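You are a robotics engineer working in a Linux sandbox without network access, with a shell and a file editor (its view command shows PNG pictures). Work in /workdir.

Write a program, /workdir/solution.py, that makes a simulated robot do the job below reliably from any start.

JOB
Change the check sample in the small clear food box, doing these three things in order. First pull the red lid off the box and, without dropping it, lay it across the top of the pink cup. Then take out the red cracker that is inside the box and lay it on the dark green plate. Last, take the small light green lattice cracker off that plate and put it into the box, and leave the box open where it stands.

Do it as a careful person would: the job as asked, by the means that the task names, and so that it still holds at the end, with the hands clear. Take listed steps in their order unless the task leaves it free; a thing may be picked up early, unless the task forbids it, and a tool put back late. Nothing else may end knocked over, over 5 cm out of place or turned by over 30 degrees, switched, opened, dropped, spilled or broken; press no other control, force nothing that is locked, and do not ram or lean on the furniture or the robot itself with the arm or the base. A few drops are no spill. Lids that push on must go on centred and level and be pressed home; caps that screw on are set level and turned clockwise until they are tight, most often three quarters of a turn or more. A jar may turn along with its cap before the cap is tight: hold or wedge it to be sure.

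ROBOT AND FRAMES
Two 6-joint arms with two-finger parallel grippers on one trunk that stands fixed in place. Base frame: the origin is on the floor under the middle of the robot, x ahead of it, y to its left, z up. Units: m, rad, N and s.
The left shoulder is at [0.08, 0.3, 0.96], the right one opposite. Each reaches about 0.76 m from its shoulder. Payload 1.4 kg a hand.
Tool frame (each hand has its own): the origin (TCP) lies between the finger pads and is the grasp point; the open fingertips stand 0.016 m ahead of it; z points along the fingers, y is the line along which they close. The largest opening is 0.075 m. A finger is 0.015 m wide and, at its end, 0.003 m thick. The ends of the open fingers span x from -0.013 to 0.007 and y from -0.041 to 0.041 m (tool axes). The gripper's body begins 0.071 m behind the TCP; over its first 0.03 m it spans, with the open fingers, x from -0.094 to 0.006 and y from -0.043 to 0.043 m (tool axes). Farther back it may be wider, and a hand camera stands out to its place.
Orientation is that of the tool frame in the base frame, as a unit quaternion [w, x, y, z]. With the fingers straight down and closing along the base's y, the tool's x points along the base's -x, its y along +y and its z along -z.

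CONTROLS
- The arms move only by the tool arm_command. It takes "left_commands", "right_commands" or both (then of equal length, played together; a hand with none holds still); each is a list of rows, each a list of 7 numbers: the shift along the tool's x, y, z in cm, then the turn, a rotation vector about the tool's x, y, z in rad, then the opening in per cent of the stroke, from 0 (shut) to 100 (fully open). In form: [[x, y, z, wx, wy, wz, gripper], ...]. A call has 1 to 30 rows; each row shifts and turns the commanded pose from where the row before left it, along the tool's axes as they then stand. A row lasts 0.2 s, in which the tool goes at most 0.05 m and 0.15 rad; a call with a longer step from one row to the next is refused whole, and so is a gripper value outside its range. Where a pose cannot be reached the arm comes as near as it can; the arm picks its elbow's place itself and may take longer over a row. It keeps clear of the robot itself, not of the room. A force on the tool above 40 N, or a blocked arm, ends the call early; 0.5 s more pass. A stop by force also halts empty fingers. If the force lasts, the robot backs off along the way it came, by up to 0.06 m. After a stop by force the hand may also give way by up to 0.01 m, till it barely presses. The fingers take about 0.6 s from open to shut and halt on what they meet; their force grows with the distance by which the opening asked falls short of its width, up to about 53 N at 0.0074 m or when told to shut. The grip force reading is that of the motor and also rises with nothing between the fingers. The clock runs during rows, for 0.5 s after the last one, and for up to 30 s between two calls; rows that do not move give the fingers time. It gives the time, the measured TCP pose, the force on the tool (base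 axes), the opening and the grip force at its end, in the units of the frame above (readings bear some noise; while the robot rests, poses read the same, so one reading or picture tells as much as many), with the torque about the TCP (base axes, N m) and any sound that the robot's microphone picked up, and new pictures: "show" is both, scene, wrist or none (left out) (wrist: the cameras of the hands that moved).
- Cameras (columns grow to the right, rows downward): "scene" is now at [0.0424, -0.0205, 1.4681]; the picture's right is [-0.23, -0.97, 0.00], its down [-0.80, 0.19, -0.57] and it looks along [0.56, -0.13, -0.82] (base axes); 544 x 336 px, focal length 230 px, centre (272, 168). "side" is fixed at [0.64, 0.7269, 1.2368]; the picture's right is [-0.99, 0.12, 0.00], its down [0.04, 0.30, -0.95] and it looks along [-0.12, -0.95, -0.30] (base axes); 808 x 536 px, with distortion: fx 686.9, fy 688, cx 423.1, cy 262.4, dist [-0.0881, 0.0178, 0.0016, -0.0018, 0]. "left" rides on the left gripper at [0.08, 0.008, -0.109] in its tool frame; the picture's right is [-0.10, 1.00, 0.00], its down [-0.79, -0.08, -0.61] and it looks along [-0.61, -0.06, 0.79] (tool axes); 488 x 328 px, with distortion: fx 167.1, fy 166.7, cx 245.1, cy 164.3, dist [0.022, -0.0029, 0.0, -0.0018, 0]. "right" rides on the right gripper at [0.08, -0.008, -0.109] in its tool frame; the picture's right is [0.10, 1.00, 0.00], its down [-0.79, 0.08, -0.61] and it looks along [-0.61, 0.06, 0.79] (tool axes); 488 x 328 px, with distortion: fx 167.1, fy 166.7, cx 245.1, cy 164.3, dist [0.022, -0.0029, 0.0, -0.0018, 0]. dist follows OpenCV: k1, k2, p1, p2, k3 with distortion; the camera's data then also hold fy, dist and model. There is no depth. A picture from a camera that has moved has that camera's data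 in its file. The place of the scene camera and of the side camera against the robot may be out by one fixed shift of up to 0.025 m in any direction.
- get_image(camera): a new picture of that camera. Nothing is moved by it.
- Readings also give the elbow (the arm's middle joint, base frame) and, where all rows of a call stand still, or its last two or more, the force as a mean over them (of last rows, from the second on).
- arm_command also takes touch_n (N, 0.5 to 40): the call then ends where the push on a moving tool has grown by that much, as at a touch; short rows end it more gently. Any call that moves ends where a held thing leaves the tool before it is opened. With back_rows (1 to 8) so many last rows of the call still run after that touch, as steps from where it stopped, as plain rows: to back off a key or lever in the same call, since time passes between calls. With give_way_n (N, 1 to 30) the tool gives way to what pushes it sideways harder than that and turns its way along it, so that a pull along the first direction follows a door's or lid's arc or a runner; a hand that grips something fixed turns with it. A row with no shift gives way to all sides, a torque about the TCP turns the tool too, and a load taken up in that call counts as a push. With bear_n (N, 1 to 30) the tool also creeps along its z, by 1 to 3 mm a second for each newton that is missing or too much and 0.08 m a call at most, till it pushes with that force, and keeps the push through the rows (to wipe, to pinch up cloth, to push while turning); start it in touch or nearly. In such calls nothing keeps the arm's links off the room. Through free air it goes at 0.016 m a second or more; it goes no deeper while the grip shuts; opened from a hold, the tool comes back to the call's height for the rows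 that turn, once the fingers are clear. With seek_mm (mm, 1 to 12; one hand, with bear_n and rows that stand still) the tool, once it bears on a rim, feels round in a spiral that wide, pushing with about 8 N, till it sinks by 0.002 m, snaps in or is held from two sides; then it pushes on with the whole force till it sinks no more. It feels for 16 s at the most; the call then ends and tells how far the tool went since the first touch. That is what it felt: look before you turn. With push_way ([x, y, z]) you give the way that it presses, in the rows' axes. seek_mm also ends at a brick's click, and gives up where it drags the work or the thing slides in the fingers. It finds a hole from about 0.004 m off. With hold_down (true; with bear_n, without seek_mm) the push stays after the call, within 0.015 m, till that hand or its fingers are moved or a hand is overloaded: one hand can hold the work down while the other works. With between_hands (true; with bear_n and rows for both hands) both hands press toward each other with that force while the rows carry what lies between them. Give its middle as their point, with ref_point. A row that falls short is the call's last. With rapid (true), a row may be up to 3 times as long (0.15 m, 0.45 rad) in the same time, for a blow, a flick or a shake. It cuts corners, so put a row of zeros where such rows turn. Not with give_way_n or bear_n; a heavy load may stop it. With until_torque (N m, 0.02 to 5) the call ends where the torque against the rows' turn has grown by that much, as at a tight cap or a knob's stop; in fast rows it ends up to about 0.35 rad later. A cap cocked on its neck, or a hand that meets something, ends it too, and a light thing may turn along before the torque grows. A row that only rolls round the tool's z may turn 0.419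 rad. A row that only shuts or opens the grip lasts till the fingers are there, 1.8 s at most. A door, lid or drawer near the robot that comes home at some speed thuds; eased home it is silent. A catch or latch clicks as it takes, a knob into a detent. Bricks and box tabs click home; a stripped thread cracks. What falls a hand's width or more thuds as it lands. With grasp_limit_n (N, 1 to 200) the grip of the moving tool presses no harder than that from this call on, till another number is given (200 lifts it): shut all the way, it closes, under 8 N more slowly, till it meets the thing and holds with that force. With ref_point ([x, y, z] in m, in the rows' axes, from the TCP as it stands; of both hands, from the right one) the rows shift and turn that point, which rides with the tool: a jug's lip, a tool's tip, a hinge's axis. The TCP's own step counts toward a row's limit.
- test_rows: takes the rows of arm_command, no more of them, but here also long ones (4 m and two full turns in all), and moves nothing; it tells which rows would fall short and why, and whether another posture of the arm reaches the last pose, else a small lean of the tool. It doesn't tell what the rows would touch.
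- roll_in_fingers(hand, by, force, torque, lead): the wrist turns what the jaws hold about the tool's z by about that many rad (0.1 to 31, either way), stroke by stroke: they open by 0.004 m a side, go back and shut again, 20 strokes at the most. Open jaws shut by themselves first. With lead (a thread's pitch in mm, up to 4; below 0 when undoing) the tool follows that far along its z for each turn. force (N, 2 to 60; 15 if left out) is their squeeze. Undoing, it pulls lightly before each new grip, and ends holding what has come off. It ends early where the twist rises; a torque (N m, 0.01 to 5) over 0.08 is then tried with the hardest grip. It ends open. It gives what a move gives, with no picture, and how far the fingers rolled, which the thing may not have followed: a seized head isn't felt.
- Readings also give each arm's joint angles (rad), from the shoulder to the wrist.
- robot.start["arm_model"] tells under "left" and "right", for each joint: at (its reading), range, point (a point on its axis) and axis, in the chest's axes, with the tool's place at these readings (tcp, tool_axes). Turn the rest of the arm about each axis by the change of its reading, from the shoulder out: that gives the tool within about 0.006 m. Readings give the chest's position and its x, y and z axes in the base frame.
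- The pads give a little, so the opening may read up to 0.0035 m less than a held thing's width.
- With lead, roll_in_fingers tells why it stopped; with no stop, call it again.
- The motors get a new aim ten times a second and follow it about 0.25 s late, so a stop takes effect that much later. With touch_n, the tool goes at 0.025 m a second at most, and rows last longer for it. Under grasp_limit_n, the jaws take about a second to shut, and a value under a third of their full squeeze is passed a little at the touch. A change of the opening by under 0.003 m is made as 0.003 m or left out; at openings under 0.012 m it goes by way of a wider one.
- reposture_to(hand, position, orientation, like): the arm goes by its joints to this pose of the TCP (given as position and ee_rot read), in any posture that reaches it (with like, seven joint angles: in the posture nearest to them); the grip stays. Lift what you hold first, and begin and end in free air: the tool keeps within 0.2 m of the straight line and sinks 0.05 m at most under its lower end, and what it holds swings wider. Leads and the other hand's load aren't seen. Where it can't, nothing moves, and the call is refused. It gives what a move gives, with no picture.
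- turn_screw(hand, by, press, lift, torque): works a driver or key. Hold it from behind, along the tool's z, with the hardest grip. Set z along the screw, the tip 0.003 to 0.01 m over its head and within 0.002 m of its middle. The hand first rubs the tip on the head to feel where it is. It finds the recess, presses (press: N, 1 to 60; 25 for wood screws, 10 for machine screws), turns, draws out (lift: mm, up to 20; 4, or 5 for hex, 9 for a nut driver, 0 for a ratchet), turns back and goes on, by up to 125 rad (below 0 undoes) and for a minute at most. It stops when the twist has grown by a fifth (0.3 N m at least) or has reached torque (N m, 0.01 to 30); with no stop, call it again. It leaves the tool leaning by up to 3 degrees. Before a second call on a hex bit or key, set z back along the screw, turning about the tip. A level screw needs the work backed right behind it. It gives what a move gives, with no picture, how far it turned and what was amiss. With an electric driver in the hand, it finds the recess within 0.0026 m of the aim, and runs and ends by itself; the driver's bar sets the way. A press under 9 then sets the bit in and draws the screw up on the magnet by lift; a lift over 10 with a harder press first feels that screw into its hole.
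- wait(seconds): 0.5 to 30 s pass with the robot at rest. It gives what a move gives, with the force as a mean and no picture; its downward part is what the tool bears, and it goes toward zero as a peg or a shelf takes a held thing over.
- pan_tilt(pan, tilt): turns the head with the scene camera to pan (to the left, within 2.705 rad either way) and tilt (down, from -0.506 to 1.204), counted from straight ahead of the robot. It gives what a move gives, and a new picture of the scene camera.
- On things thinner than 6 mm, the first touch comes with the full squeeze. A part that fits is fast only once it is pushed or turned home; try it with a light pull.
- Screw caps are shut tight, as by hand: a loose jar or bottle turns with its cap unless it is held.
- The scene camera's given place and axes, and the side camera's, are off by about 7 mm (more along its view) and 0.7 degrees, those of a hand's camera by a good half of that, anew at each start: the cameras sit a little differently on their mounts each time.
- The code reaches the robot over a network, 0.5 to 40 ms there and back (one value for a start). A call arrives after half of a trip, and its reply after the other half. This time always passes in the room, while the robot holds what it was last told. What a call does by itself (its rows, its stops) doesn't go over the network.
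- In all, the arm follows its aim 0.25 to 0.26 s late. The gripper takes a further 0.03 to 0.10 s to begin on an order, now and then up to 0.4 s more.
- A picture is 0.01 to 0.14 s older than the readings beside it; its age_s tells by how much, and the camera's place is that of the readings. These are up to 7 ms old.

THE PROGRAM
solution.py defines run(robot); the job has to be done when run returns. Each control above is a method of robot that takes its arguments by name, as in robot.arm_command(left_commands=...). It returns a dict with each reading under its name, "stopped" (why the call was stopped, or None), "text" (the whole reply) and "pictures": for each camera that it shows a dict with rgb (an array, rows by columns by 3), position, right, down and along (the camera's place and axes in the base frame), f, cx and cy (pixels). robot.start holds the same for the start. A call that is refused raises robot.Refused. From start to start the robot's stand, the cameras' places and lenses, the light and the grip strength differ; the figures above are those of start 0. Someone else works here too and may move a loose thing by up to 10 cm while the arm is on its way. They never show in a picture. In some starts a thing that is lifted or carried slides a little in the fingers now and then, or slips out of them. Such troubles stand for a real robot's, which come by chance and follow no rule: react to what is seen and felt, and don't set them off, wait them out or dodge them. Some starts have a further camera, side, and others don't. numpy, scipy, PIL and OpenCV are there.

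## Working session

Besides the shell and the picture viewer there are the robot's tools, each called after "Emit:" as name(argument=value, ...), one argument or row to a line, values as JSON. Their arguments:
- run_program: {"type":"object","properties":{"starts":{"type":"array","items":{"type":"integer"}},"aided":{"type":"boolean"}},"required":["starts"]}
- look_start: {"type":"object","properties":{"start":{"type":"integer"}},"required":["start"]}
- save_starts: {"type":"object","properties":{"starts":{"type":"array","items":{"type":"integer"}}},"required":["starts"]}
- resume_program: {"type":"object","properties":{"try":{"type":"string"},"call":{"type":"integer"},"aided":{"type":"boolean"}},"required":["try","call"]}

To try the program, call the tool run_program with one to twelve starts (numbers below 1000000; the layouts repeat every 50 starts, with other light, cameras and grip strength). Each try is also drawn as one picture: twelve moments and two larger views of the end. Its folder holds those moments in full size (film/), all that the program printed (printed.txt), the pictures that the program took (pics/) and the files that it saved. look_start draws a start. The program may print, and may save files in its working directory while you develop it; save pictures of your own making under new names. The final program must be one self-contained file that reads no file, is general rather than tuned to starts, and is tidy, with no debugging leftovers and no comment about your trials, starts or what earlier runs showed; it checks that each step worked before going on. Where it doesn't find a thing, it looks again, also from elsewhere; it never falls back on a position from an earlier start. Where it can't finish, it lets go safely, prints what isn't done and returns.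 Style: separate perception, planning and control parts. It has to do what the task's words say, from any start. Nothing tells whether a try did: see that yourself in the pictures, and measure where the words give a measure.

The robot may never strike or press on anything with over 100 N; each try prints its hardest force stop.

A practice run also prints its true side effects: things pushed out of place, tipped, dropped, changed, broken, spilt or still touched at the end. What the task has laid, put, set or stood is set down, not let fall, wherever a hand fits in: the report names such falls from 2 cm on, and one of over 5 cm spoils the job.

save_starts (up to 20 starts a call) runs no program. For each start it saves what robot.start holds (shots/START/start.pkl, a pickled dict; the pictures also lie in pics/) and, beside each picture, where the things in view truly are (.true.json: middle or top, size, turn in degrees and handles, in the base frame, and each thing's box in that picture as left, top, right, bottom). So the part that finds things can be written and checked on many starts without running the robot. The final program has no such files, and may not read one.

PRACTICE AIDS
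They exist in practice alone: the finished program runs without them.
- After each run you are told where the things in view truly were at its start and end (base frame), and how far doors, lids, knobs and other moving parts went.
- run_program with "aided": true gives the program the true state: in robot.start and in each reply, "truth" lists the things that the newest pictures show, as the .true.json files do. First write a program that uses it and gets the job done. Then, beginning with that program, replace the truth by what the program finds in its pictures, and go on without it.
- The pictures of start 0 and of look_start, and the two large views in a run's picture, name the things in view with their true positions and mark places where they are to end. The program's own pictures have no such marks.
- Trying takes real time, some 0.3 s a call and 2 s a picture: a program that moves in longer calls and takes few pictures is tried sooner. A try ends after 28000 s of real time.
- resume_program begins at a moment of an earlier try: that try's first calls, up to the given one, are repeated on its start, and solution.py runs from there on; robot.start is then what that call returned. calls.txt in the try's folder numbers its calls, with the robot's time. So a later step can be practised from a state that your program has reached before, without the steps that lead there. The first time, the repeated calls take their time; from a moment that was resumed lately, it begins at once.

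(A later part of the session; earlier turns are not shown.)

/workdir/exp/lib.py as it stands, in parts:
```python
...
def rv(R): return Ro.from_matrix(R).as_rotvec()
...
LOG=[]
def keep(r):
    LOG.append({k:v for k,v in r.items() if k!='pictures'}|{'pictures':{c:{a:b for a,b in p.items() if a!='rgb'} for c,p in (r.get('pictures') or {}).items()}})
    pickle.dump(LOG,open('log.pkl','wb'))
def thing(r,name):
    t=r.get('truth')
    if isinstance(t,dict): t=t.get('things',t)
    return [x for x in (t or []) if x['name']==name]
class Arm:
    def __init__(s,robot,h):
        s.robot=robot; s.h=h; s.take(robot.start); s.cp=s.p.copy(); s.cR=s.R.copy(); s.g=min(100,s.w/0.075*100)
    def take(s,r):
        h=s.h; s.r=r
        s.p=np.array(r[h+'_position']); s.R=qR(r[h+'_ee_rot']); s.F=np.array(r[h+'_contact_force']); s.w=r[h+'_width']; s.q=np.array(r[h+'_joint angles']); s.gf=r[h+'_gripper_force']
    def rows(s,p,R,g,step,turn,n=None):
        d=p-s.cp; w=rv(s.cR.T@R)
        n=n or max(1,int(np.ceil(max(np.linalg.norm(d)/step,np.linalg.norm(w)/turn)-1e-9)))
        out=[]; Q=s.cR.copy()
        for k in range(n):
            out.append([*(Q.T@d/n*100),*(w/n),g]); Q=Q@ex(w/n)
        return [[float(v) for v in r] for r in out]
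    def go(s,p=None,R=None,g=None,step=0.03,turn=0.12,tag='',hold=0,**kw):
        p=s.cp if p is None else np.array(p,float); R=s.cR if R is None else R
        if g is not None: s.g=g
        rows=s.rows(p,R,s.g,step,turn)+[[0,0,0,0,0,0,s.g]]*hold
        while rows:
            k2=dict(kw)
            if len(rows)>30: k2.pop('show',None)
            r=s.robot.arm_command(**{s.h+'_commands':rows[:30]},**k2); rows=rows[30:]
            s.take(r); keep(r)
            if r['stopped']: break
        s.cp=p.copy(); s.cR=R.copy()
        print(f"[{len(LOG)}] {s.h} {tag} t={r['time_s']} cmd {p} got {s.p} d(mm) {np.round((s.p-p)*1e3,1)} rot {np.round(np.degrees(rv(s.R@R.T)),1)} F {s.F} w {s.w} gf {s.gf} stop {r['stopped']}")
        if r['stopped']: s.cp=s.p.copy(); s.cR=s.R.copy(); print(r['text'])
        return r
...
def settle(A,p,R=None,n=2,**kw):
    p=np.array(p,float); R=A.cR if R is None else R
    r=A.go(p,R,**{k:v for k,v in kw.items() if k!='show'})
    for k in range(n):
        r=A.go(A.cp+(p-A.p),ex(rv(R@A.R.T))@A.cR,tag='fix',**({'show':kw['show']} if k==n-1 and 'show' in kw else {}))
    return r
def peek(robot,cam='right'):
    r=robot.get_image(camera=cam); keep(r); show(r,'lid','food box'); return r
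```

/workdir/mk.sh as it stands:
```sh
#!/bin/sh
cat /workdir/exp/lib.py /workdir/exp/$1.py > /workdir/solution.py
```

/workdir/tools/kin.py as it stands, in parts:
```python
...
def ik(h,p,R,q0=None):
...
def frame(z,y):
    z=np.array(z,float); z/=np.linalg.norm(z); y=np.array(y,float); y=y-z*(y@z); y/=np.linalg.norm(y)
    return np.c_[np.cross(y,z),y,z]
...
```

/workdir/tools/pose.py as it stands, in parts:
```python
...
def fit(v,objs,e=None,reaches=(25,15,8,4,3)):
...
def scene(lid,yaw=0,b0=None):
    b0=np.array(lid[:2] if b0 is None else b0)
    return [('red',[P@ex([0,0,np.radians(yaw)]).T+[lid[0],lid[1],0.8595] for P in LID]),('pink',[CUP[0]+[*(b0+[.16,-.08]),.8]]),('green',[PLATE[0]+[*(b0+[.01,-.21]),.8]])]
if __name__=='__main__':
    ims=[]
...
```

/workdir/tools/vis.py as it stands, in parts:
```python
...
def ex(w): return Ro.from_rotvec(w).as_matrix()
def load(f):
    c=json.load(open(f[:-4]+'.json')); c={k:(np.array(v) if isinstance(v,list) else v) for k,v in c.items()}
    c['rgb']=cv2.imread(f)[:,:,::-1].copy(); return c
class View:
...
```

View /workdir/view/a.png

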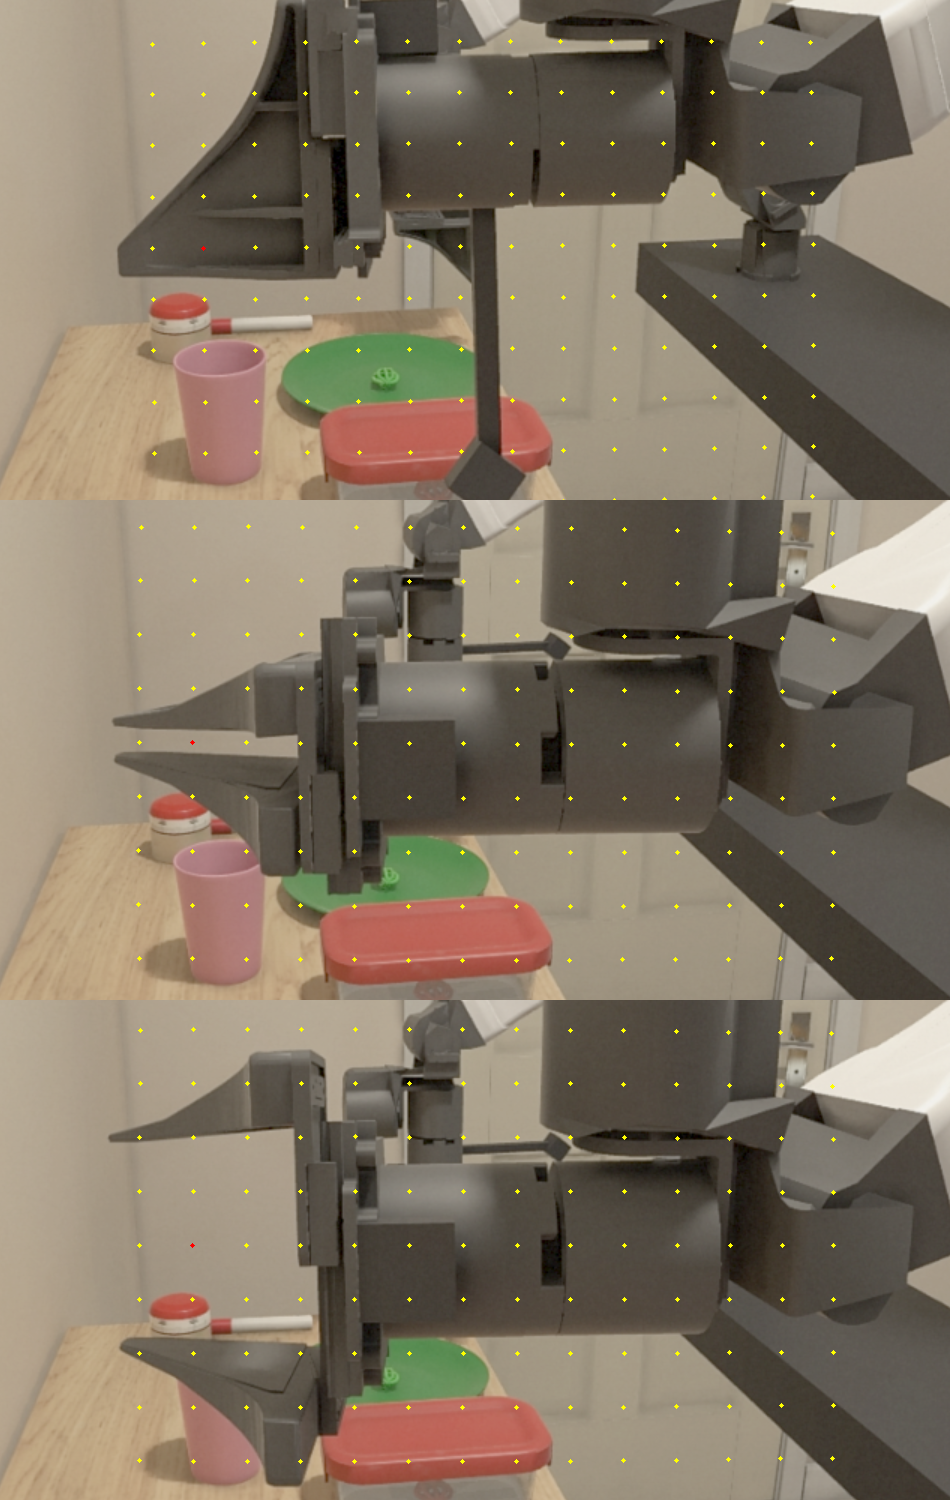

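```bash
cd /workdir && for r in 013 014 015; do echo == $r; grep -E "^\[|^   " runs/${r}_start6/printed.txt | grep -v "food box" | cut -c1-200; done; ls runs/015_start6/pics | grep png | tr '\n' ' '; cat exp/e9.py exp/e10.py
```

```text
== 013
[1] left  t=29.7 cmd [0.495 0.115 0.872] got [0.495  0.1154 0.8798] d(mm) [0.  0.4 7.8] rot [ 0.1 -1.2 -0. ] F [-4.4  0.   1.5] w 0.038 gf 0.0 stop None
[2] left fix t=30.4 cmd [0.495  0.1146 0.8642] got [0.4957 0.1152 0.874 ] d(mm) [0.7 0.6 9.8] rot [ 0.3 -1.1 -0.1] F [-5.6 -1.3  1.7] w 0.038 gf 0.1 stop None
[3] left fix t=31.1 cmd [0.4943 0.1144 0.8622] got [0.4957 0.1152 0.8736] d(mm) [ 1.4  0.8 11.4] rot [ 0.4 -1.  -0.2] F [-1.2 -1.4  1.7] w 0.038 gf 0.1 stop None
[4] left  t=33.1 cmd [0.4943 0.0884 0.8622] got [0.4931 0.09   0.8631] d(mm) [-1.2  1.6  0.9] rot [-0.5  0.  -0.3] F [ 4.6  2.1 -1.7] w 0.038 gf 0.0 stop None
      lid [0.517, 0.025, 0.86] yaw -8.0 tilt 1 [0.851, 0.87]
[6] left  t=34.6 cmd [0.4943 0.0884 0.8622] got [0.4965 0.0911 0.8777] d(mm) [ 2.2  2.7 15.5] rot [-3.8 -2.9 -1.5] F [-0.2  0.  -0.9] w 0.0165 gf 58.0 stop stopped in row 2 (right hand): the held thin
      lid [0.522, 0.027, 0.867] yaw -7.0 tilt 7 [0.846, 0.888]
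[8] left  t=35.8 cmd [0.4965 0.0911 0.8927] got [0.4987 0.0934 0.8814] d(mm) [  2.2   2.3 -11.3] rot [1.2 1.2 0.9] F [ 1.8  0.4 -1.8] w 0.0163 gf 56.8 stop None
   R [0.4293, 0.0309, 0.8231] [-2.4, -1.9, 1.1] 0.0
      lid [0.525, 0.03, 0.867] yaw -6.0 tilt 8 [0.846, 0.888]
[10] left  t=37.0 cmd [0.4965 0.0911 0.9077] got [0.4986 0.0931 0.8865] d(mm) [  2.1   2.  -21.2] rot [2.6 2.4 1.6] F [ 1.  -0.5 -5.9] w 0.0163 gf 56.6 stop None
   R [0.4293, 0.0312, 0.8234] [-3.1, -1.1, 1.3] 0.0
      lid [0.526, 0.03, 0.869] yaw -5.0 tilt 9 [0.85, 0.889]
[12] left  t=38.1 cmd [0.4965 0.0911 0.9227] got [0.4953 0.0892 0.9027] d(mm) [ -1.2  -1.9 -20. ] rot [2.8 4.1 1.3] F [ 1.1  0.  -3.3] w 0.0162 gf 57.0 stop None
   R [0.4293, 0.0315, 0.8237] [-0.9, -1.8, 1.0] 0.0
      lid [0.522, 0.026, 0.884] yaw -6.0 tilt 9 [0.867, 0.902]
[14] left  t=39.2 cmd [0.4965 0.0911 0.9377] got [0.4965 0.0893 0.9173] d(mm) [  0.   -1.8 -20.4] rot [2.8 4.6 1.3] F [-0.2 -0.6 -3.5] w 0.0162 gf 56.6 stop None
   R [0.4294, 0.0315, 0.8237] [-1.5, -0.9, 0.9] 0.0
      lid [0.523, 0.026, 0.899] yaw -6.0 tilt 9 [0.882, 0.915]
[16] left  t=40.3 cmd [0.4965 0.0911 0.9527] got [0.4984 0.0888 0.9317] d(mm) [  1.9  -2.3 -21. ] rot [2.8 4.6 1.3] F [-1.4 -0.6 -3.4] w 0.0162 gf 57.2 stop None
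   R [0.4295, 0.0315, 0.8238] [-1.1, -0.5, 1.2] 0.0
      lid [0.525, 0.025, 0.913] yaw -6.0 tilt 9 [0.896, 0.93]
[18] left  t=41.4 cmd [0.4965 0.0911 0.9677] got [0.4996 0.0888 0.9473] d(mm) [  3.1  -2.3 -20.4] rot [2.8 4.4 1.3] F [-1.   0.6 -3.6] w 0.0162 gf 57.1 stop None
   R [0.4296, 0.0315, 0.8238] [-2.6, -1.4, 1.0] 0.0
      lid [0.526, 0.025, 0.928] yaw -6.0 tilt 9 [0.911, 0.945]
      lid [0.526, 0.025, 0.928] yaw -6.0 tilt 9 [0.911, 0.945]
== 014
[1] right  t=14.7 cmd [0.4    0.0295 0.82  ] got [0.3974 0.0304 0.8234] d(mm) [-2.6  0.9  3.4] rot [-0.2  3.2  0.2] F [-1.7 -1.9  3.6] w 0.075 gf 0.1 stop None
[2] right fix t=15.4 cmd [0.4026 0.0286 0.8166] got [0.3974 0.0304 0.8234] d(mm) [-5.2  1.8  6.8] rot [-0.4  6.5  0.6] F [-1.1 -2.5  3.4] w 0.075 gf 0.1 stop None
[3] right fix t=16.1 cmd [0.4052 0.0277 0.8132] got [0.3975 0.0304 0.8234] d(mm) [-7.7  2.7 10.2] rot [-0.6  9.7  0.9] F [-3.  -1.7  3.4] w 0.075 gf 0.0 stop None
      lid [0.5, 0.03, 0.859] yaw 0.0 tilt 0 [0.851, 0.868]
[5] right  t=17.5 cmd [0.4152 0.0277 0.8132] got [0.4076 0.03   0.8235] d(mm) [-7.6  2.3 10.3] rot [-0.   9.4  0.3] F [-2.2 -1.1  2.9] w 0.075 gf 0.1 stop None
      lid [0.5, 0.03, 0.859] yaw 0.0 tilt 0 [0.851, 0.868]
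[ 1.063  0.892  0.     2.169 -1.365  2.635  0.115]
[7] right  t=18.8 cmd [0.4252 0.0277 0.8132] got [0.4168 0.0309 0.8229] d(mm) [-8.4  3.2  9.7] rot [0.3 9.2 0.4] F [-2.4 -2.1  3.3] w 0.075 gf 0.1 stop None
      lid [0.5, 0.03, 0.859] yaw 0.0 tilt 0 [0.851, 0.868]
[ 1.042  0.904  0.     2.145 -1.365  2.615  0.11 ]
[9] right  t=20.1 cmd [0.4352 0.0277 0.8132] got [0.4265 0.0314 0.821 ] d(mm) [-8.7  3.7  7.8] rot [0.3 9.1 0.6] F [-3.1 -1.8  2.9] w 0.075 gf 0.2 stop None
      lid [0.504, 0.029, 0.859] yaw -1.0 tilt 0 [0.851, 0.868]
[ 1.021  0.92   0.     2.121 -1.361  2.588  0.105]
[11] right  t=21.4 cmd [0.4452 0.0277 0.8132] got [0.4374 0.0314 0.8198] d(mm) [-7.8  3.7  6.6] rot [0.4 9.  0.5] F [-2.2 -2.3  3.1] w 0.075 gf 0.0 stop None
      lid [0.513, 0.027, 0.859] yaw -3.0 tilt 0 [0.851, 0.868]
[ 0.997  0.935  0.     2.089 -1.354  2.567  0.099]
[13] right  t=22.8 cmd [0.4552 0.0277 0.8132] got [0.4469 0.0326 0.8195] d(mm) [-8.3  4.9  6.3] rot [0.7 8.8 0.6] F [-2.9 -2.2  4.1] w 0.075 gf 0.2 stop None
      lid [0.521, 0.026, 0.859] yaw -5.0 tilt 0 [0.851, 0.868]
[ 0.979  0.949  0.     2.061 -1.349  2.548  0.094]
      lid [0.521, 0.026, 0.859] yaw -5.0 tilt 0 [0.851, 0.868]
[16] right  t=24.5 cmd [0.4552 0.0277 0.8132] got [0.4473 0.0332 0.8196] d(mm) [-7.9  5.5  6.4] rot [0.7 8.8 0.7] F [-2.4 -1.6  1.6] w 0.0686 gf 3.8 stop None
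      lid [0.525, 0.025, 0.859] yaw -11.0 tilt 0 [0.851, 0.868]
[18] right  t=25.8 cmd [0.4552 0.0277 0.8132] got [0.4481 0.034  0.8194] d(mm) [-7.1  6.3  6.2] rot [0.7 8.6 1. ] F [-0.8  0.1  1. ] w 0.063 gf 11.5 stop None
      lid [0.53, 0.022, 0.859] yaw -18.0 tilt 0 [0.851, 0.868]
[20] right  t=26.6 cmd [0.4552 0.0277 0.8132] got [0.4481 0.0344 0.819 ] d(mm) [-7.1  6.7  5.8] rot [1.  8.8 0.9] F [ 0.4 -0.4  1.4] w 0.0456 gf 0.2 stop stopped in row 3 (right hand): the held thing 
      lid [0.556, 0.021, 0.859] yaw -24.0 tilt 0 [0.851, 0.868]
      lid [0.556, 0.021, 0.859] yaw -24.0 tilt 0 [0.851, 0.868]
== 015
[1] right  t=14.5 cmd [0.4    0.0345 0.824 ] got [0.4    0.0351 0.824 ] d(mm) [0.  0.6 0. ] rot [-0.2  0.2  0.5] F [-2.5 -2.8  4.6] w 0.075 gf 0.1 stop None
[2] right fix t=15.2 cmd [0.4    0.0339 0.824 ] got [0.4002 0.0349 0.8243] d(mm) [0.2 1.  0.3] rot [-0.2  0.3  0.4] F [-1.  -2.5  2.5] w 0.075 gf 0.1 stop None
      lid [0.5, 0.03, 0.859] yaw 0.0 tilt 0 [0.851, 0.868]
[4] right  t=16.6 cmd [0.41   0.0339 0.824 ] got [0.41   0.0333 0.8247] d(mm) [-0.  -0.6  0.7] rot [-0.1  0.1 -0.5] F [-1.5 -2.   2.2] w 0.075 gf 0.1 stop None
      lid [0.5, 0.03, 0.859] yaw 0.0 tilt 0 [0.851, 0.868]
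[6] right  t=17.9 cmd [0.42   0.0339 0.824 ] got [0.4207 0.0343 0.8265] d(mm) [0.7 0.4 2.5] rot [ 0.4 -0.2 -0.4] F [-1.5 -2.   3.2] w 0.075 gf 0.1 stop None
      lid [0.5, 0.03, 0.859] yaw 0.0 tilt 0 [0.851, 0.868]
[8] right  t=19.2 cmd [0.43   0.0339 0.824 ] got [0.4297 0.0342 0.8264] d(mm) [-0.3  0.3  2.4] rot [ 0.4 -0.2 -0.3] F [-2.1 -2.8  1.3] w 0.075 gf 0.0 stop None
      lid [0.509, 0.03, 0.859] yaw 0.0 tilt 0 [0.851, 0.868]
[10] right  t=20.5 cmd [0.44   0.0339 0.824 ] got [0.441  0.0344 0.8269] d(mm) [1.  0.5 2.9] rot [ 0.4 -0.2 -0.4] F [-2.6 -2.4  2.5] w 0.075 gf 0.0 stop None
      lid [0.52, 0.03, 0.859] yaw 0.0 tilt 0 [0.851, 0.868]
[12] right  t=26.4 cmd [0.44   0.0339 0.824 ] got [0.441  0.0336 0.8245] d(mm) [ 1.  -0.3  0.5] rot [-0.4 -0.  -0.2] F [-2.4 -1.5  2.1] w 0.0 gf 7.7 stop None
      lid [0.542, 0.029, 0.859] yaw 0.0 tilt 0 [0.851, 0.868]
[14] right  t=27.8 cmd [0.44   0.0339 0.824 ] got [0.4411 0.0336 0.8245] d(mm) [ 1.1 -0.3  0.5] rot [-0.3 -0.  -0.2] F [-1.8 -2.   2.2] w 0.0 gf 7.2 stop None
      lid [0.542, 0.029, 0.859] yaw 0.0 tilt 0 [0.851, 0.868]
[16] right  t=29.1 cmd [0.44   0.0339 0.824 ] got [0.4411 0.0336 0.8245] d(mm) [ 1.1 -0.3  0.5] rot [-0.3 -0.1 -0.1] F [-1.2 -1.5  2. ] w 0.0 gf 7.6 stop None
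      lid [0.542, 0.029, 0.859] yaw 0.0 tilt 0 [0.851, 0.868]
      lid [0.542, 0.029, 0.859] yaw 0.0 tilt 0 [0.851, 0.868]
018_side.png 021_right.png 023_right.png 025_right.png 028_left.png 030_left.png 033_left.png 035_left.png 037_left.png 038_side.png def run(robot):
    L=Arm(robot,'left'); Rr=Arm(robot,'right'); Rr.g=0
    S=frame((0.0,-1,-.2),(0,0,-1))
    settle(L,[0.495,0.115,0.872],S,g=50,show='wrist')
    L.go(L.cp+[0,-0.026,0],step=0.004); peek(robot,'left')
    L.go(g=0,hold=3); peek(robot,'left')
    for k in range(6):
        L.go(L.cp+[0,0,0.015],step=0.005); print('   R',L.r['right_position'],L.r['right_contact_force'],L.r['right_width']); r=peek(robot,'left')
        if 'ound' in L.r['text']: print(L.r['text'])
    peek(robot,'side')
def run(robot):
    L=Arm(robot,'left'); Rr=Arm(robot,'right')
    O=frame((1,0,-.01),(0,1,0))
    settle(Rr,[0.40,0.0295,0.820],O); peek(robot,'left')
    for k in range(5):
        Rr.go(Rr.cp+[0.010,0,0],step=0.003); peek(robot,'left'); print(Rr.q)
    peek(robot)
    for n in (3,12,30):
        Rr.go(g=0,hold=3,grasp_limit_n=n); peek(robot,'left')
    peek(robot,'side')
```

```bash
cd /workdir && cat runs/015_start6/calls.txt | tail -22 | tr '\n' ';'; cat > exp/e13.py <<'E'
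def run(robot):
    Rr=Arm(robot,'right')
    for g in (95,90,85,80,75,70,62,54,46,38,30,20,10,0):
        Rr.go(g=g,hold=1); r=robot.get_image(camera='left'); t=thing(r,'lid')[0]; print('   ',t['centre'],t['yaw'],t['tilt'])
E
./mk.sh e13
```

```text
11 13.1 s arm_command;12 13.8 s arm_command;13 13.8 s get_image;14 13.8 s get_image;15 14.5 s arm_command;16 15.2 s arm_command;17 15.2 s get_image;18 16.6 s arm_command;19 16.6 s get_image;20 17.9 s arm_command;21 17.9 s get_image;22 19.2 s arm_command;23 19.2 s get_image;24 20.5 s arm_command;25 20.5 s get_image;26 26.4 s arm_command;27 26.4 s get_image;28 27.8 s arm_command;29 27.8 s get_image;30 29.1 s arm_command;31 29.1 s get_image;32 29.1 s get_image;
```

Emit:
resume_program(
  try="runs/015_start6",
  call=25,
  aided=true,
)

```text
start 6: the program ran to its end; ended at 35 s after 28 calls; force stops 0; side effects: none; picture: runs/017_start6/film.png
truly, at the start (base frame, m): food box middle [0.5, 0.03, 0.83], turned 0.0 degrees; cracker middle [0.5, 0.03, 0.812], turned -90.0 degrees; side plate middle [0.51, -0.18, 0.81], turned -90.0 degrees; cracker middle [0.51, -0.18, 0.814], turned -90.0 degrees; marker pen middle [0.63, -0.351, 0.808], turned -90.0 degrees; lid middle [0.5, 0.03, 0.859], turned 0.0 degrees; marker cap middle [0.682, -0.351, 0.809], turned -90.0 degrees; top right chest drawer middle [0.554, -0.194, 0.644], slid to 0.0 (shut 0.0, open 0.343); top left chest drawer middle [0.554, 0.194, 0.644], slid to 0.0 (shut 0.0, open 0.343); dial middle [0.71, -0.3, 0.848], turned to 0.0 degrees (shut 0.0, open 355.0); kitchen timer middle [0.71, -0.3, 0.817], turned -90.0 degrees; plastic cup middle [0.66, -0.05, 0.85], turned -90.0 degrees; tumbler middle [0.78, 0.33, 0.846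], turned -90.0 degrees; dish cloth middle [0.582, 0.638, 0.801], its own corners [[0.478, 0.747, 0.801], [0.472, 0.54, 0.801], [0.681, 0.533, 0.801], [0.686, 0.74, 0.802]], 100% lying open
truly, at the end (base frame, m): food box middle [0.546, 0.029, 0.83], turned -1.0 degrees; cracker middle [0.537, 0.029, 0.812], turned -90.0 degrees; side plate middle [0.51, -0.18, 0.81], turned -90.0 degrees; cracker middle [0.51, -0.18, 0.814], turned -90.0 degrees; lid middle [0.546, 0.029, 0.859], turned -1.0 degrees; plastic cup middle [0.66, -0.05, 0.85], turned -90.0 degrees; top left chest drawer middle [0.554, 0.194, 0.644], slid to 0.0 (shut 0.0, open 0.343); top right chest drawer middle [0.554, -0.194, 0.644], slid to 0.0 (shut 0.0, open 0.343); tumbler middle [0.78, 0.33, 0.846], turned -90.0 degrees; marker pen middle [0.63, -0.351, 0.808], turned -90.0 degrees; kitchen timer middle [0.71, -0.3, 0.817], turned -90.0 degrees; dial middle [0.71, -0.3, 0.848], turned to 0.0 degrees (shut 0.0, open 355.0); middle left chest drawer middle [0.554, 0.194, 0.419], slid to 0.0 (shut 0.0, open 0.343); marker cap middle [0.682, -0.351, 0.809], turned -90.0 degrees
truly, parts that move: top right chest drawer slides from 0 (shut) to 343 (open) mm: 0 at the start, 0 to 0 on the way, 0 at the end; top left chest drawer slides from 0 (shut) to 343 (open) mm: 0 at the start, 0 to 0 on the way, 0 at the end; dial turns from 0 (shut) to 355 (open) degrees: 0 at the start, 0 to 0 on the way, 0 at the end; middle left chest drawer slides from 0 (shut) to 343 (open) mm: 0 at the start, 0 to 0 on the way, 0 at the end
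23.1 cmd [0.4408 0.0343 0.827 ] got [0.4413 0.034  0.8246] d(mm) [ 0.5 -0.3 -2.4] rot [-0.6  0.4  0.2] F [-0.3 -0.5  0.1] w 0.067 gf 0.1 stop None
    [0.524, 0.03, 0.859] 0.0 0
[3] right  t=24.0 cmd [0.4408 0.0343 0.827 ] got [0.4414 0.034  0.8246] d(mm) [ 0.6 -0.3 -2.4] rot [-0.7  0.3  0.3] F [-0.9 -0.2  1.6] w 0.064 gf 0.5 stop None
    [0.526, 0.03, 0.859] 0.0 0
[4] right  t=25.1 cmd [0.4408 0.0343 0.827 ] got [0.4415 0.0339 0.8246] d(mm) [ 0.7 -0.4 -2.4] rot [-0.7  0.3  0.3] F [-0.4 -0.5  2.6] w 0.06 gf 0.1 stop None
    [0.528, 0.03, 0.859] 0.0 0
[5] right  t=26.0 cmd [0.4408 0.0343 0.827 ] got [0.4414 0.0341 0.8245] d(mm) [ 0.6 -0.2 -2.5] rot [-0.7  0.3  0.3] F [-1.7 -1.   1.6] w 0.056 gf 0.3 stop None
    [0.53, 0.029, 0.859] -1.0 0
[6] right  t=27.0 cmd [0.4408 0.0343 0.827 ] got [0.4414 0.0341 0.8245] d(mm) [ 0.6 -0.2 -2.5] rot [-0.6  0.4  0.2] F [-0.3  0.6  1.5] w 0.0521 gf 0.1 stop None
    [0.532, 0.029, 0.859] -1.0 0
[7] right  t=28.1 cmd [0.4408 0.0343 0.827 ] got [0.4415 0.0341 0.8245] d(mm) [ 0.7 -0.2 -2.5] rot [-0.6  0.4  0.2] F [-1.2  0.5  1.4] w 0.0461 gf 0.1 stop None
    [0.535, 0.029, 0.859] -1.0 0
[8] right  t=29.0 cmd [0.4408 0.0343 0.827 ] got [0.4415 0.0341 0.8245] d(mm) [ 0.7 -0.2 -2.5] rot [-0.6  0.4  0.2] F [-0.2 -0.3  1.9] w 0.0401 gf 0.1 stop None
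    [0.539, 0.029, 0.859] -1.0 0
[9] right  t=30.1 cmd [0.4408 0.0343 0.827 ] got [0.4415 0.034  0.8245] d(mm) [ 0.7 -0.3 -2.5] rot [-0.6  0.4  0.2] F [-0.6 -0.1  1.5] w 0.0341 gf 0.1 stop None
    [0.541, 0.029, 0.859] -1.0 0
[10] right  t=31.2 cmd [0.4408 0.0343 0.827 ] got [0.4416 0.034  0.8244] d(mm) [ 0.8 -0.3 -2.6] rot [-0.6  0.4  0.2] F [-1.5  0.   3.2] w 0.0281 gf 0.2 stop None
    [0.546, 0.029, 0.859] -1.0 0
[11] right  t=32.4 cmd [0.4408 0.0343 0.827 ] got [0.4415 0.0341 0.8244] d(mm) [ 0.7 -0.2 -2.6] rot [-0.6  0.4  0.2] F [-1.1 -1.8  2.1] w 0.0221 gf 0.0 stop None
    [0.546, 0.029, 0.859] -1.0 0
[12] right  t=33.3 cmd [0.4408 0.0343 0.827 ] got [0.4416 0.0339 0.8244] d(mm) [ 0.8 -0.4 -2.6] rot [-0.6  0.4  0.2] F [-0.8  0.   1.1] w 0.0151 gf 0.0 stop None
    [0.546, 0.029, 0.859] -1.0 0
[13] right  t=34.2 cmd [0.4408 0.0343 0.827 ] got [0.4416 0.034  0.8244] d(mm) [ 0.8 -0.3 -2.6] rot [-0.6  0.4  0.2] F [-1.2 -1.3  2.5] w 0.0081 gf 0.1 stop None
    [0.546, 0.029, 0.859] -1.0 0
[14] right  t=35.1 cmd [0.4408 0.0343 0.827 ] got [0.4417 0.0339 0.8244] d(mm) [ 0.9 -0.4 -2.6] rot [-0.6  0.4  0.2] F [-1.1 -0.2  1.8] w 0.0 gf 42.7 stop None
    [0.546, 0.029, 0.859] -1.0 0
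```

```bash
cd /workdir && python3 - <<'E'
import pickle
L=pickle.load(open('runs/014_start6/log.pkl','rb'))
for r in L[:3]: print(r['text'][:900]); print('--')
E
cat > /tmp/ik1.py <<'E'
import sys; sys.path.insert(0,'tools')
from kin import *
np.set_printoptions(precision=2,suppress=True,linewidth=200)
B=[(0.5,0.03),(0.45,0.13),(0.5,0.08),(0.4,0.08),(0.45,0.03),(0.45,0.08)]
for h in ('right','left'):
  for yaw in (22.5,-22.5):
    for th in (5,12):
      print(h,'yaw',yaw,'tilt',th)
      for b in B:
        a=np.radians(yaw); t=np.radians(th); z=np.array([np.cos(a)*np.cos(t),np.sin(a)*np.cos(t),-np.sin(t)]); R=frame(z,(-np.sin(a),np.cos(a),0))
        p=np.array([b[0]-0.054,b[1]-0.008*np.sign(yaw),0.811])-0.016*z
        s=1 if h=='right' else -1
        q,e,m=ik(h,p,R,[s*1.0,0.9,0,2.1,-1.3,1.57+s*0.5,0]); print('   ',b,q,round(e,4),round(m,2))
E
python3 /tmp/ik1.py
```

```text
time_s: 14.7
left_position: [0.481, 0.1593, 0.8711]
left_ee_rot: [0.064, -0.074, 0.766, -0.635]
left_contact_force: [1.5, 0.3, -1.4]
left_moment: [0.06, -0.02, 0.04]
left_width: 0.038
left_gripper_force: 0.1
left_joint angles: [-0.065, 0.815, 0.0, 1.778, -0.059, 0.229, 0.616]
left_elbow: [0.2721, 0.3141, 1.1409]
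right_position: [0.3974, 0.0304, 0.8234]
right_ee_rot: [0.683, -0.003, 0.73, 0.0]
right_contact_force: [-1.7, -1.9, 3.6]
right_moment: [-0.02, 0.03, -0.01]
right_width: 0.075
right_gripper_force: 0.1
right_joint angles: [1.084, 0.876, 0.0, 2.196, -1.361, 2.646, 0.119]
right_elbow: [0.1642, -0.1028, 1.1289]
right hand out of reach, approached as far as the arm can: row 2 (row 2: the arm would meet the robot's body; short by 0.004 m and 0.052 rad)
right joints allow a turn about the tool's z of: [0.0, -0.175]
chest position: [-0.0001, -0.0001, 0.96]
chest axes: [[1.0, 0.0, 0.0], [0
--
time_s: 15.4
left_position: [0.481, 0.1593, 0.8711]
left_ee_rot: [0.064, -0.074, 0.766, -0.635]
left_contact_force: [3.0, 1.2, -1.3]
left_moment: [0.07, -0.02, 0.02]
left_width: 0.038
left_gripper_force: 0.1
left_joint angles: [-0.065, 0.815, 0.0, 1.778, -0.059, 0.229, 0.616]
left_elbow: [0.2721, 0.3141, 1.1409]
right_position: [0.3974, 0.0304, 0.8234]
right_ee_rot: [0.683, -0.003, 0.73, 0.001]
right_contact_force: [-1.1, -2.5, 3.4]
right_moment: [0.0, 0.02, 0.03]
right_width: 0.075
right_gripper_force: 0.1
right_joint angles: [1.084, 0.876, 0.0, 2.196, -1.361, 2.646, 0.12]
right_elbow: [0.1642, -0.1028, 1.1289]
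right hand out of reach, approached as far as the arm can: row 1 (row 1: the arm would meet the robot's body; short by 0.004 m and 0.052 rad)
right joints allow a turn about the tool's z of: [0.0, -0.175]
chest position: [-0.0001, -0.0001, 0.96]
chest axes: [[1.0, 0.0, 0.0], [0.0
--
time_s: 16.1
left_position: [0.481, 0.1593, 0.8711]
left_ee_rot: [0.064, -0.074, 0.766, -0.635]
left_contact_force: [2.4, 0.5, -2.0]
left_moment: [0.06, 0.01, 0.09]
left_width: 0.038
left_gripper_force: 0.0
left_joint angles: [-0.065, 0.815, 0.0, 1.778, -0.059, 0.229, 0.616]
left_elbow: [0.2721, 0.3141, 1.1409]
right_position: [0.3975, 0.0304, 0.8234]
right_ee_rot: [0.683, -0.003, 0.73, 0.001]
right_contact_force: [-3.0, -1.7, 3.4]
right_moment: [-0.01, 0.01, 0.06]
right_width: 0.075
right_gripper_force: 0.0
right_joint angles: [1.084, 0.876, 0.0, 2.196, -1.361, 2.646, 0.12]
right_elbow: [0.1642, -0.1028, 1.1289]
right hand out of reach, approached as far as the arm can: row 1 (row 1: the arm would meet the robot's body; short by 0.004 m and 0.052 rad)
right joints allow a turn about the tool's z of: [0.0, -0.175]
chest position: [-0.0001, -0.0001, 0.96]
chest axes: [[1.0, 0.0, 0.0], [0.
--
right yaw 22.5 tilt 5
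    (0.5, 0.03) [ 0.85  0.87  0.    2.34 -1.54  2.03  0.05] 0.002 0.0
    (0.45, 0.13) [ 1.12  0.94  0.    2.09 -1.34  2.29  0.08] 0.0 0.19
    (0.5, 0.08) [ 0.94  0.92  0.    2.17 -1.42  2.12  0.05] 0.0 0.12
    (0.4, 0.08) [ 1.19  0.86  0.    2.38 -1.54  2.37  0.1 ] 0.0017 0.0
    (0.45, 0.03) [ 0.98  0.81  0.    2.46 -1.54  2.16  0.09] 0.01 0.0
    (0.45, 0.08) [ 1.06  0.89  0.    2.29 -1.5   2.23  0.07] 0.0 0.04
right yaw 22.5 tilt 12
    (0.5, 0.03) [ 0.84  0.76  0.    2.34 -1.3   2.01  0.1 ] 0.0 0.24
    (0.45, 0.13) [ 1.1   0.83  0.    2.08 -1.07  2.26  0.18] 0.0 0.46
    (0.5, 0.08) [ 0.93  0.81  0.    2.16 -1.16  2.09  0.12] 0.0 0.37
    (0.4, 0.08) [ 1.17  0.73  0.    2.38 -1.26  2.33  0.2 ] 0.0 0.28
    (0.45, 0.03) [ 0.96  0.72  0.    2.47 -1.38  2.13  0.13] 0.0 0.16
    (0.45, 0.08) [ 1.04  0.77  0.    2.29 -1.22  2.2   0.16] 0.0 0.31
right yaw -22.5 tilt 5
    (0.5, 0.03) [ 1.07  0.98  0.    1.68 -0.41  3.    0.68] 0.0 0.1
    (0.45, 0.13) [1.24 1.6  0.   0.24 1.45 3.04 1.73] 0.0098 0.06
    (0.5, 0.08) [1.12 1.12 0.   1.29 0.13 3.04 0.97] 0.0 0.07
    (0.4, 0.08) [1.3  1.23 0.   1.01 1.39 3.   2.06] 0.0137 0.0
    (0.45, 0.03) [1.17 0.99 0.   1.51 0.56 3.05 1.49] 0.0 0.05
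    (0.45, 0.08) [1.21 1.32 0.   0.83 1.34 3.05 1.93] 0.0 0.06
right yaw -22.5 tilt 12
    (0.5, 0.03) [1.05 0.93 0.   1.57 0.1  2.9  1.03] 0.0 0.21
    (0.45, 0.13) [1.22 1.56 0.   0.24 1.45 2.93 1.69] 0.0052 0.09
    (0.5, 0.08) [1.1  1.12 0.   1.16 0.52 2.92 1.22] 0.0 0.19
    (0.4, 0.08) [1.29 1.23 0.   0.94 1.44 2.9  2.06] 0.0006 0.0
    (0.45, 0.03) [1.15 0.93 0.   1.54 0.55 2.93 1.44] 0.0 0.18
    (0.45, 0.08) [1.19 1.15 0.   1.07 0.99 2.93 1.64] 0.0 0.18
left yaw 22.5 tilt 5
    (0.5, 0.03) [ 1.    0.89  0.    2.   -0.86  2.94  0.45] 0.0 0.16
    (0.45, 0.13) [ 0.96  0.77  0.    2.5  -1.31  2.91  0.38] 0.0 0.2
    (0.5, 0.08) [ 0.93  0.85  0.    2.2  -1.14  2.88  0.33] 0.0 0.23
    (0.4, 0.08) [1.18 0.71 0.   2.13 0.34 3.05 1.6 ] 0.0 0.05
    (0.45, 0.03) [ 1.11  0.8   0.    2.03 -0.35  3.03  0.91] 0.0 0.08
    (0.45, 0.08) [ 1.05  0.76  0.    2.3  -0.91  2.98  0.58] 0.0 0.12
left yaw 22.5 tilt 12
    (0.5, 0.03) [ 0.98  0.79  0.    1.93 -0.33  2.85  0.8 ] 0.0 0.25
    (0.45, 0.13) [ 0.93  0.59  0.    2.47 -0.77  2.82  0.7 ] 0.0 0.29
    (0.5, 0.08) [ 0.91  0.72  0.    2.17 -0.64  2.8   0.64] 0.0 0.31
    (0.4, 0.08) [1.15 0.62 0.   2.18 0.23 2.93 1.46] 0.0 0.18
    (0.45, 0.03) [1.09 0.74 0.   1.95 0.05 2.91 1.16] 0.0 0.19
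    (0.45, 0.08) [ 1.02  0.64  0.    2.24 -0.37  2.88  0.92] 0.0 0.23
left yaw -22.5 tilt 5
    (0.5, 0.03) [ 0.72  0.77  0.    2.5  -1.54  1.9   0.05] 0.0156 0.0
    (0.45, 0.13) [ 0.5   0.51  0.    2.87 -1.54  1.69  0.03] 0.0429 0.0
    (0.5, 0.08) [ 0.58  0.69  0.    2.62 -1.54  1.76  0.04] 0.025 0.0
    (0.4, 0.08) [ 0.89  0.52  0.    2.9  -1.54  2.09  0.14] 0.0415 0.0
    (0.45, 0.03) [ 0.85  0.69  0.    2.64 -1.54  2.04  0.09] 0.0245 0.0
    (0.45, 0.08) [ 0.7   0.59  0.    2.77 -1.54  1.9   0.08] 0.0349 0.0
left yaw -22.5 tilt 12
    (0.5, 0.03) [ 0.71  0.72  0.    2.52 -1.45  1.88  0.07] 0.0 0.09
    (0.45, 0.13) [ 0.5   0.53  0.    2.88 -1.54  1.68  0.03] 0.0206 0.0
    (0.5, 0.08) [ 0.57  0.7   0.    2.63 -1.54  1.75  0.04] 0.0024 0.0
    (0.4, 0.08) [ 0.86  0.53  0.    2.91 -1.54  2.03  0.14] 0.0197 0.0
    (0.45, 0.03) [ 0.83  0.69  0.    2.66 -1.54  2.    0.1 ] 0.0021 0.0
    (0.45, 0.08) [ 0.69  0.6   0.    2.78 -1.54  1.86  0.08] 0.0126 0.0
```

```bash
cd /workdir && cat > exp/lib2.py <<'E'
import sys; sys.path.insert(0,'/workdir/tools')
E
python3 - <<'E'
v=open('/workdir/tools/vis.py').read(); p=open('/workdir/tools/pose.py').read()
p=p[p.index('LID='):p.index("if __name__")]
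extra='''
IDX=[0,1,3,4,5,6]; KJ=np.array([80,80,80,10,10,10.])
def fk(m,q):
    R=np.eye(3); t=np.zeros(3); A=[];P=[]
    for k in IDX:
        a=np.array(m['axis'][k]); a=a/np.linalg.norm(a); p=np.array(m['point'][k]); A.append(R@a); P.append(R@p+t)
        Q=ex(a*(q[k]-m['at'][k])); t=t+R@(p-Q@p); R=R@Q
    p=R@np.array(m['tcp'])+t; A=np.array(A)
    return p+[0,0,.96],R@np.array(m['tool_axes']).T,np.vstack([np.cross(A,p-np.array(P)).T,A.T])
def ff(A,base,q,F,M=(0,0,0)):
    m=A.robot.start['arm_model'][A.h]; p,R,J=fk(m,q); d=np.array(q,float); d[IDX]+=J.T@np.r_[F,M]/KJ; p2,R2,_=fk(m,d)
    return base[0]+p2-p, ex(rv(R2@R.T))@base[1]
def both(moves,n,tag='',**kw):
    c={}
    for A,p,R,g in moves:
        A.g=A.g if g is None else g; c[A.h+'_commands']=A.rows(p,R,A.g,1,1,n)
    r=moves[0][0].robot.arm_command(**c,**kw); keep(r)
    for A,p,R,g in moves:
        A.take(r); A.cp,A.cR=(A.p.copy(),A.R.copy()) if r['stopped'] else (p.copy(),R.copy())
        print(f"[{len(LOG)}] {A.h} {tag} t={r['time_s']} cmd {p} got {A.p} F {A.F} w {A.w} gf {A.gf} stop {r['stopped']}")
    note(r); return r
def note(r):
    for l in r['text'].split('\\n'):
        if any(k in l for k in ('reach','ound','stopp','hear')): print('   !',l[:200])
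B0=None
def calib(A):
    """true = (dp, dR) applied to the read pose"""
    global B0
    r=A.robot.get_image(camera=A.h); keep(r); t=thing(r,'lid')[0]
    v=View(r['pictures'][A.h]); e,m,n,d=fit(v,scene(t['centre'],t['yaw'],B0))
    dR=ex(e[3:]); dp=e[:3]+dR@(A.p-v.t)-(A.p-v.t)
    print('    calib',A.h,np.round(dp*1e3,1),np.round(np.degrees(e[3:]),1),round(m,2),n); A.dp=dp; A.dR=dR
def tset(A,p,R,**kw): return settle(A,np.array(p)-A.dp,A.dR.T@R,**kw)
def aim(yaw,tilt):
    a=np.radians(yaw); t=np.radians(tilt); return np.array([np.cos(a)*np.cos(t),np.sin(a)*np.cos(t),-np.sin(t)]),np.array([-np.sin(a),np.cos(a),0])
'''
l=open('/workdir/exp/lib.py').read().replace("if r['stopped']: s.cp=s.p.copy(); s.cR=s.R.copy(); print(r['text'])","note(r)\n        if r['stopped'] or 'out of reach' in r['text']: s.cp=s.p.copy(); s.cR=s.R.copy()").replace("s.g=min(100","s.dp=np.zeros(3); s.dR=np.eye(3); s.g=min(100")
open('/workdir/exp/lib2.py','w').write(l+v+p+extra)
E
cat > mk.sh <<'E'
#!/bin/sh
cat /workdir/exp/lib2.py /workdir/exp/$1.py > /workdir/solution.py
E
cat > exp/e14.py <<'E'
def run(robot):
    global B0
    L=Arm(robot,'left'); Rr=Arm(robot,'right')
    b=np.array(thing(robot.start,'lid')[0]['centre']); B0=b[:2].copy(); b[2]=0.8
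    S=frame((0.1,-1,-.05),(0,0,-1))
    L.go(b+[-0.03,0.2,0.11],frame((0,-1,-1),(0,0,-1)),g=45)
    settle(L,b+[-0.045,0.11,0.08],S,n=1); calib(L)
    tset(L,b+[-0.045,0.09,0.062],S,n=1); calib(L)
    Rr.go([0.30,-0.2,0.95],frame(*aim(22.5,50)))
    z,y=aim(22.5,14); O=frame(z,y); h=aim(22.5,0)[0]
    tip=b+[-0.055,-0.0095,0.0]; p=tip-0.016*z+[0,0,0.0125]
    settle(Rr,p-0.05*h+[0,0,0.085],O,n=1); calib(Rr)
    tset(Rr,p-0.04*h+[0,0,0.05],O,n=1); calib(Rr)
    tset(Rr,p-0.04*h,O,n=2); peek(robot); peek(robot,'left')
    tset(Rr,p,O,n=1,step=0.005); peek(robot,'left'); peek(robot); peek(robot,'side')
    Rr.go(g=0,hold=3,grasp_limit_n=10); peek(robot,'left')
    Rr.go(g=0,hold=3,grasp_limit_n=200); peek(robot,'left')
E
./mk.sh e14
```

```text
(no output)
```

Emit:
run_program(
  starts=[6],
  aided=true,
)

```text
start 6: the program ran to its end; ended at 26 s after 28 calls; force stops 0; side effects: food box was pushed out of place; picture: runs/018_start6/film.png
truly, at the start (base frame, m): food box middle [0.5, 0.03, 0.83], turned 0.0 degrees; cracker middle [0.5, 0.03, 0.812], turned -90.0 degrees; side plate middle [0.51, -0.18, 0.81], turned -90.0 degrees; cracker middle [0.51, -0.18, 0.814], turned -90.0 degrees; marker pen middle [0.63, -0.351, 0.808], turned -90.0 degrees; lid middle [0.5, 0.03, 0.859], turned 0.0 degrees; marker cap middle [0.682, -0.351, 0.809], turned -90.0 degrees; top right chest drawer middle [0.554, -0.194, 0.644], slid to 0.0 (shut 0.0, open 0.343); top left chest drawer middle [0.554, 0.194, 0.644], slid to 0.0 (shut 0.0, open 0.343); dial middle [0.71, -0.3, 0.848], turned to 0.0 degrees (shut 0.0, open 355.0); kitchen timer middle [0.71, -0.3, 0.817], turned -90.0 degrees; plastic cup middle [0.66, -0.05, 0.85], turned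 -90.0 degrees; tumbler middle [0.78, 0.33, 0.846], turned -90.0 degrees; dish cloth middle [0.582, 0.638, 0.801], its own corners [[0.478, 0.747, 0.801], [0.472, 0.54, 0.801], [0.681, 0.533, 0.801], [0.686, 0.74, 0.802]], 100% lying open
truly, at the end (base frame, m): food box middle [0.517, 0.076, 0.83], turned 40.0 degrees; cracker middle [0.519, 0.07, 0.812], turned -66.0 degrees; side plate middle [0.51, -0.18, 0.81], turned -90.0 degrees; cracker middle [0.51, -0.18, 0.814], turned -90.0 degrees; lid middle [0.517, 0.076, 0.859], turned 40.0 degrees; plastic cup middle [0.66, -0.05, 0.85], turned -90.0 degrees; top left chest drawer middle [0.554, 0.194, 0.644], slid to 0.0 (shut 0.0, open 0.343); top right chest drawer middle [0.554, -0.194, 0.644], slid to 0.0 (shut 0.0, open 0.343); tumbler middle [0.78, 0.33, 0.846], turned -90.0 degrees; marker pen middle [0.63, -0.351, 0.808], turned -90.0 degrees; kitchen timer middle [0.71, -0.3, 0.817], turned -90.0 degrees; dial middle [0.71, -0.3, 0.848], turned to 0.0 degrees (shut 0.0, open 355.0); marker cap middle [0.682, -0.351, 0.809], turned -90.0 degrees
truly, parts that move: top right chest drawer slides from 0 (shut) to 343 (open) mm: 0 at the start, 0 to 0 on the way, 0 at the end; top left chest drawer slides from 0 (shut) to 343 (open) mm: 0 at the start, 0 to 0 on the way, 0 at the end; dial turns from 0 (shut) to 355 (open) degrees: 0 at the start, 0 to 0 on the way, 0 at the end
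 [-0.1 -3.6  3.4] w 0.075 gf 0.0 stop None
    calib right [  8.4  -8.7 -10.9] [-2.2  1.3  2.6] 0.17 195
[12] right  t=12.2 cmd [0.3853 0.008  0.8772] got [0.3844 0.0043 0.8764] d(mm) [-0.9 -3.7 -0.8] rot [-0.6  0.3  0.1] F [-1.3 -2.2  4.4] w 0.075 gf 0.1 stop None
[13] right fix t=12.9 cmd [0.3862 0.0116 0.878 ] got [0.3853 0.0088 0.8777] d(mm) [-0.9 -2.8 -0.3] rot [-0.7  0.3  0.3] F [-0.4 -2.7  1.8] w 0.075 gf 0.0 stop None
    calib right [  3.  -14.3 -15.9] [-1.1 -0.1  3.8] 0.56 122
[15] right  t=13.9 cmd [0.3907 0.0136 0.8323] got [0.39   0.0123 0.8332] d(mm) [-0.7 -1.3  0.9] rot [-0.2  0.   0.1] F [-2.6 -3.1  4.3] w 0.075 gf 0.1 stop None
[16] right fix t=14.7 cmd [0.3914 0.0149 0.8314] got [0.3907 0.0136 0.8318] d(mm) [-0.7 -1.3  0.4] rot [-0.4  0.1  0.4] F [-1.8 -2.9  3. ] w 0.075 gf 0.1 stop None
[17] right fix t=15.4 cmd [0.3914 0.0149 0.8319] got [0.3908 0.0135 0.832 ] d(mm) [-0.6 -1.4  0.1] rot [-0.3  0.2  0.5] F [-0.5 -1.3  2. ] w 0.075 gf 0.1 stop None
      lid [0.5, 0.03, 0.859] yaw 0.0 tilt 0 [0.851, 0.868]
      food box [0.5, 0.03, 0.83] yaw 0.0 tilt 0 [0.8, 0.861]
      lid [0.5, 0.03, 0.859] yaw 0.0 tilt 0 [0.851, 0.868]
      food box [0.5, 0.03, 0.83] yaw 0.0 tilt 0 [0.8, 0.861]
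[20] right  t=17.5 cmd [0.4276 0.0289 0.8323] got [0.4259 0.028  0.8357] d(mm) [-1.7 -0.9  3.4] rot [ 0.8 -0.1 -0.5] F [-3.4 -3.4  3. ] w 0.075 gf 0.0 stop None
[21] right fix t=18.2 cmd [0.4294 0.0298 0.8289] got [0.4281 0.0289 0.8327] d(mm) [-1.3 -0.9  3.8] rot [ 0.6 -0.1 -0.3] F [-3.1 -2.   2.4] w 0.075 gf 0.1 stop None
      lid [0.505, 0.034, 0.859] yaw 0.0 tilt 0 [0.851, 0.868]
      food box [0.505, 0.034, 0.83] yaw 0.0 tilt 0 [0.8, 0.861]
      lid [0.505, 0.034, 0.859] yaw 0.0 tilt 0 [0.851, 0.868]
      food box [0.505, 0.034, 0.83] yaw 0.0 tilt 0 [0.8, 0.861]
      lid [0.505, 0.034, 0.859] yaw 0.0 tilt 0 [0.851, 0.868]
      food box [0.505, 0.034, 0.83] yaw 0.0 tilt 0 [0.8, 0.861]
[25] right  t=24.4 cmd [0.4294 0.0298 0.8289] got [0.4293 0.0297 0.8328] d(mm) [-0.1 -0.1  3.9] rot [ 0.3 -0.3 -0.4] F [-0.9 -0.4  1.3] w 0.0696 gf 10.7 stop None
      lid [0.509, 0.039, 0.86] yaw 4.0 tilt 0 [0.851, 0.868]
      food box [0.509, 0.039, 0.83] yaw 4.0 tilt 0 [0.8, 0.861]
[27] right  t=25.7 cmd [0.4294 0.0298 0.8289] got [0.4294 0.0297 0.8325] d(mm) [ 0.  -0.1  3.6] rot [ 0.1 -0.2 -0.1] F [-1.  -0.2  1. ] w 0.0 gf 39.6 stop None
      lid [0.517, 0.076, 0.859] yaw 40.0 tilt 0 [0.851, 0.868]
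      food box [0.517, 0.076, 0.83] yaw 40.0 tilt 0 [0.8, 0.861]
```

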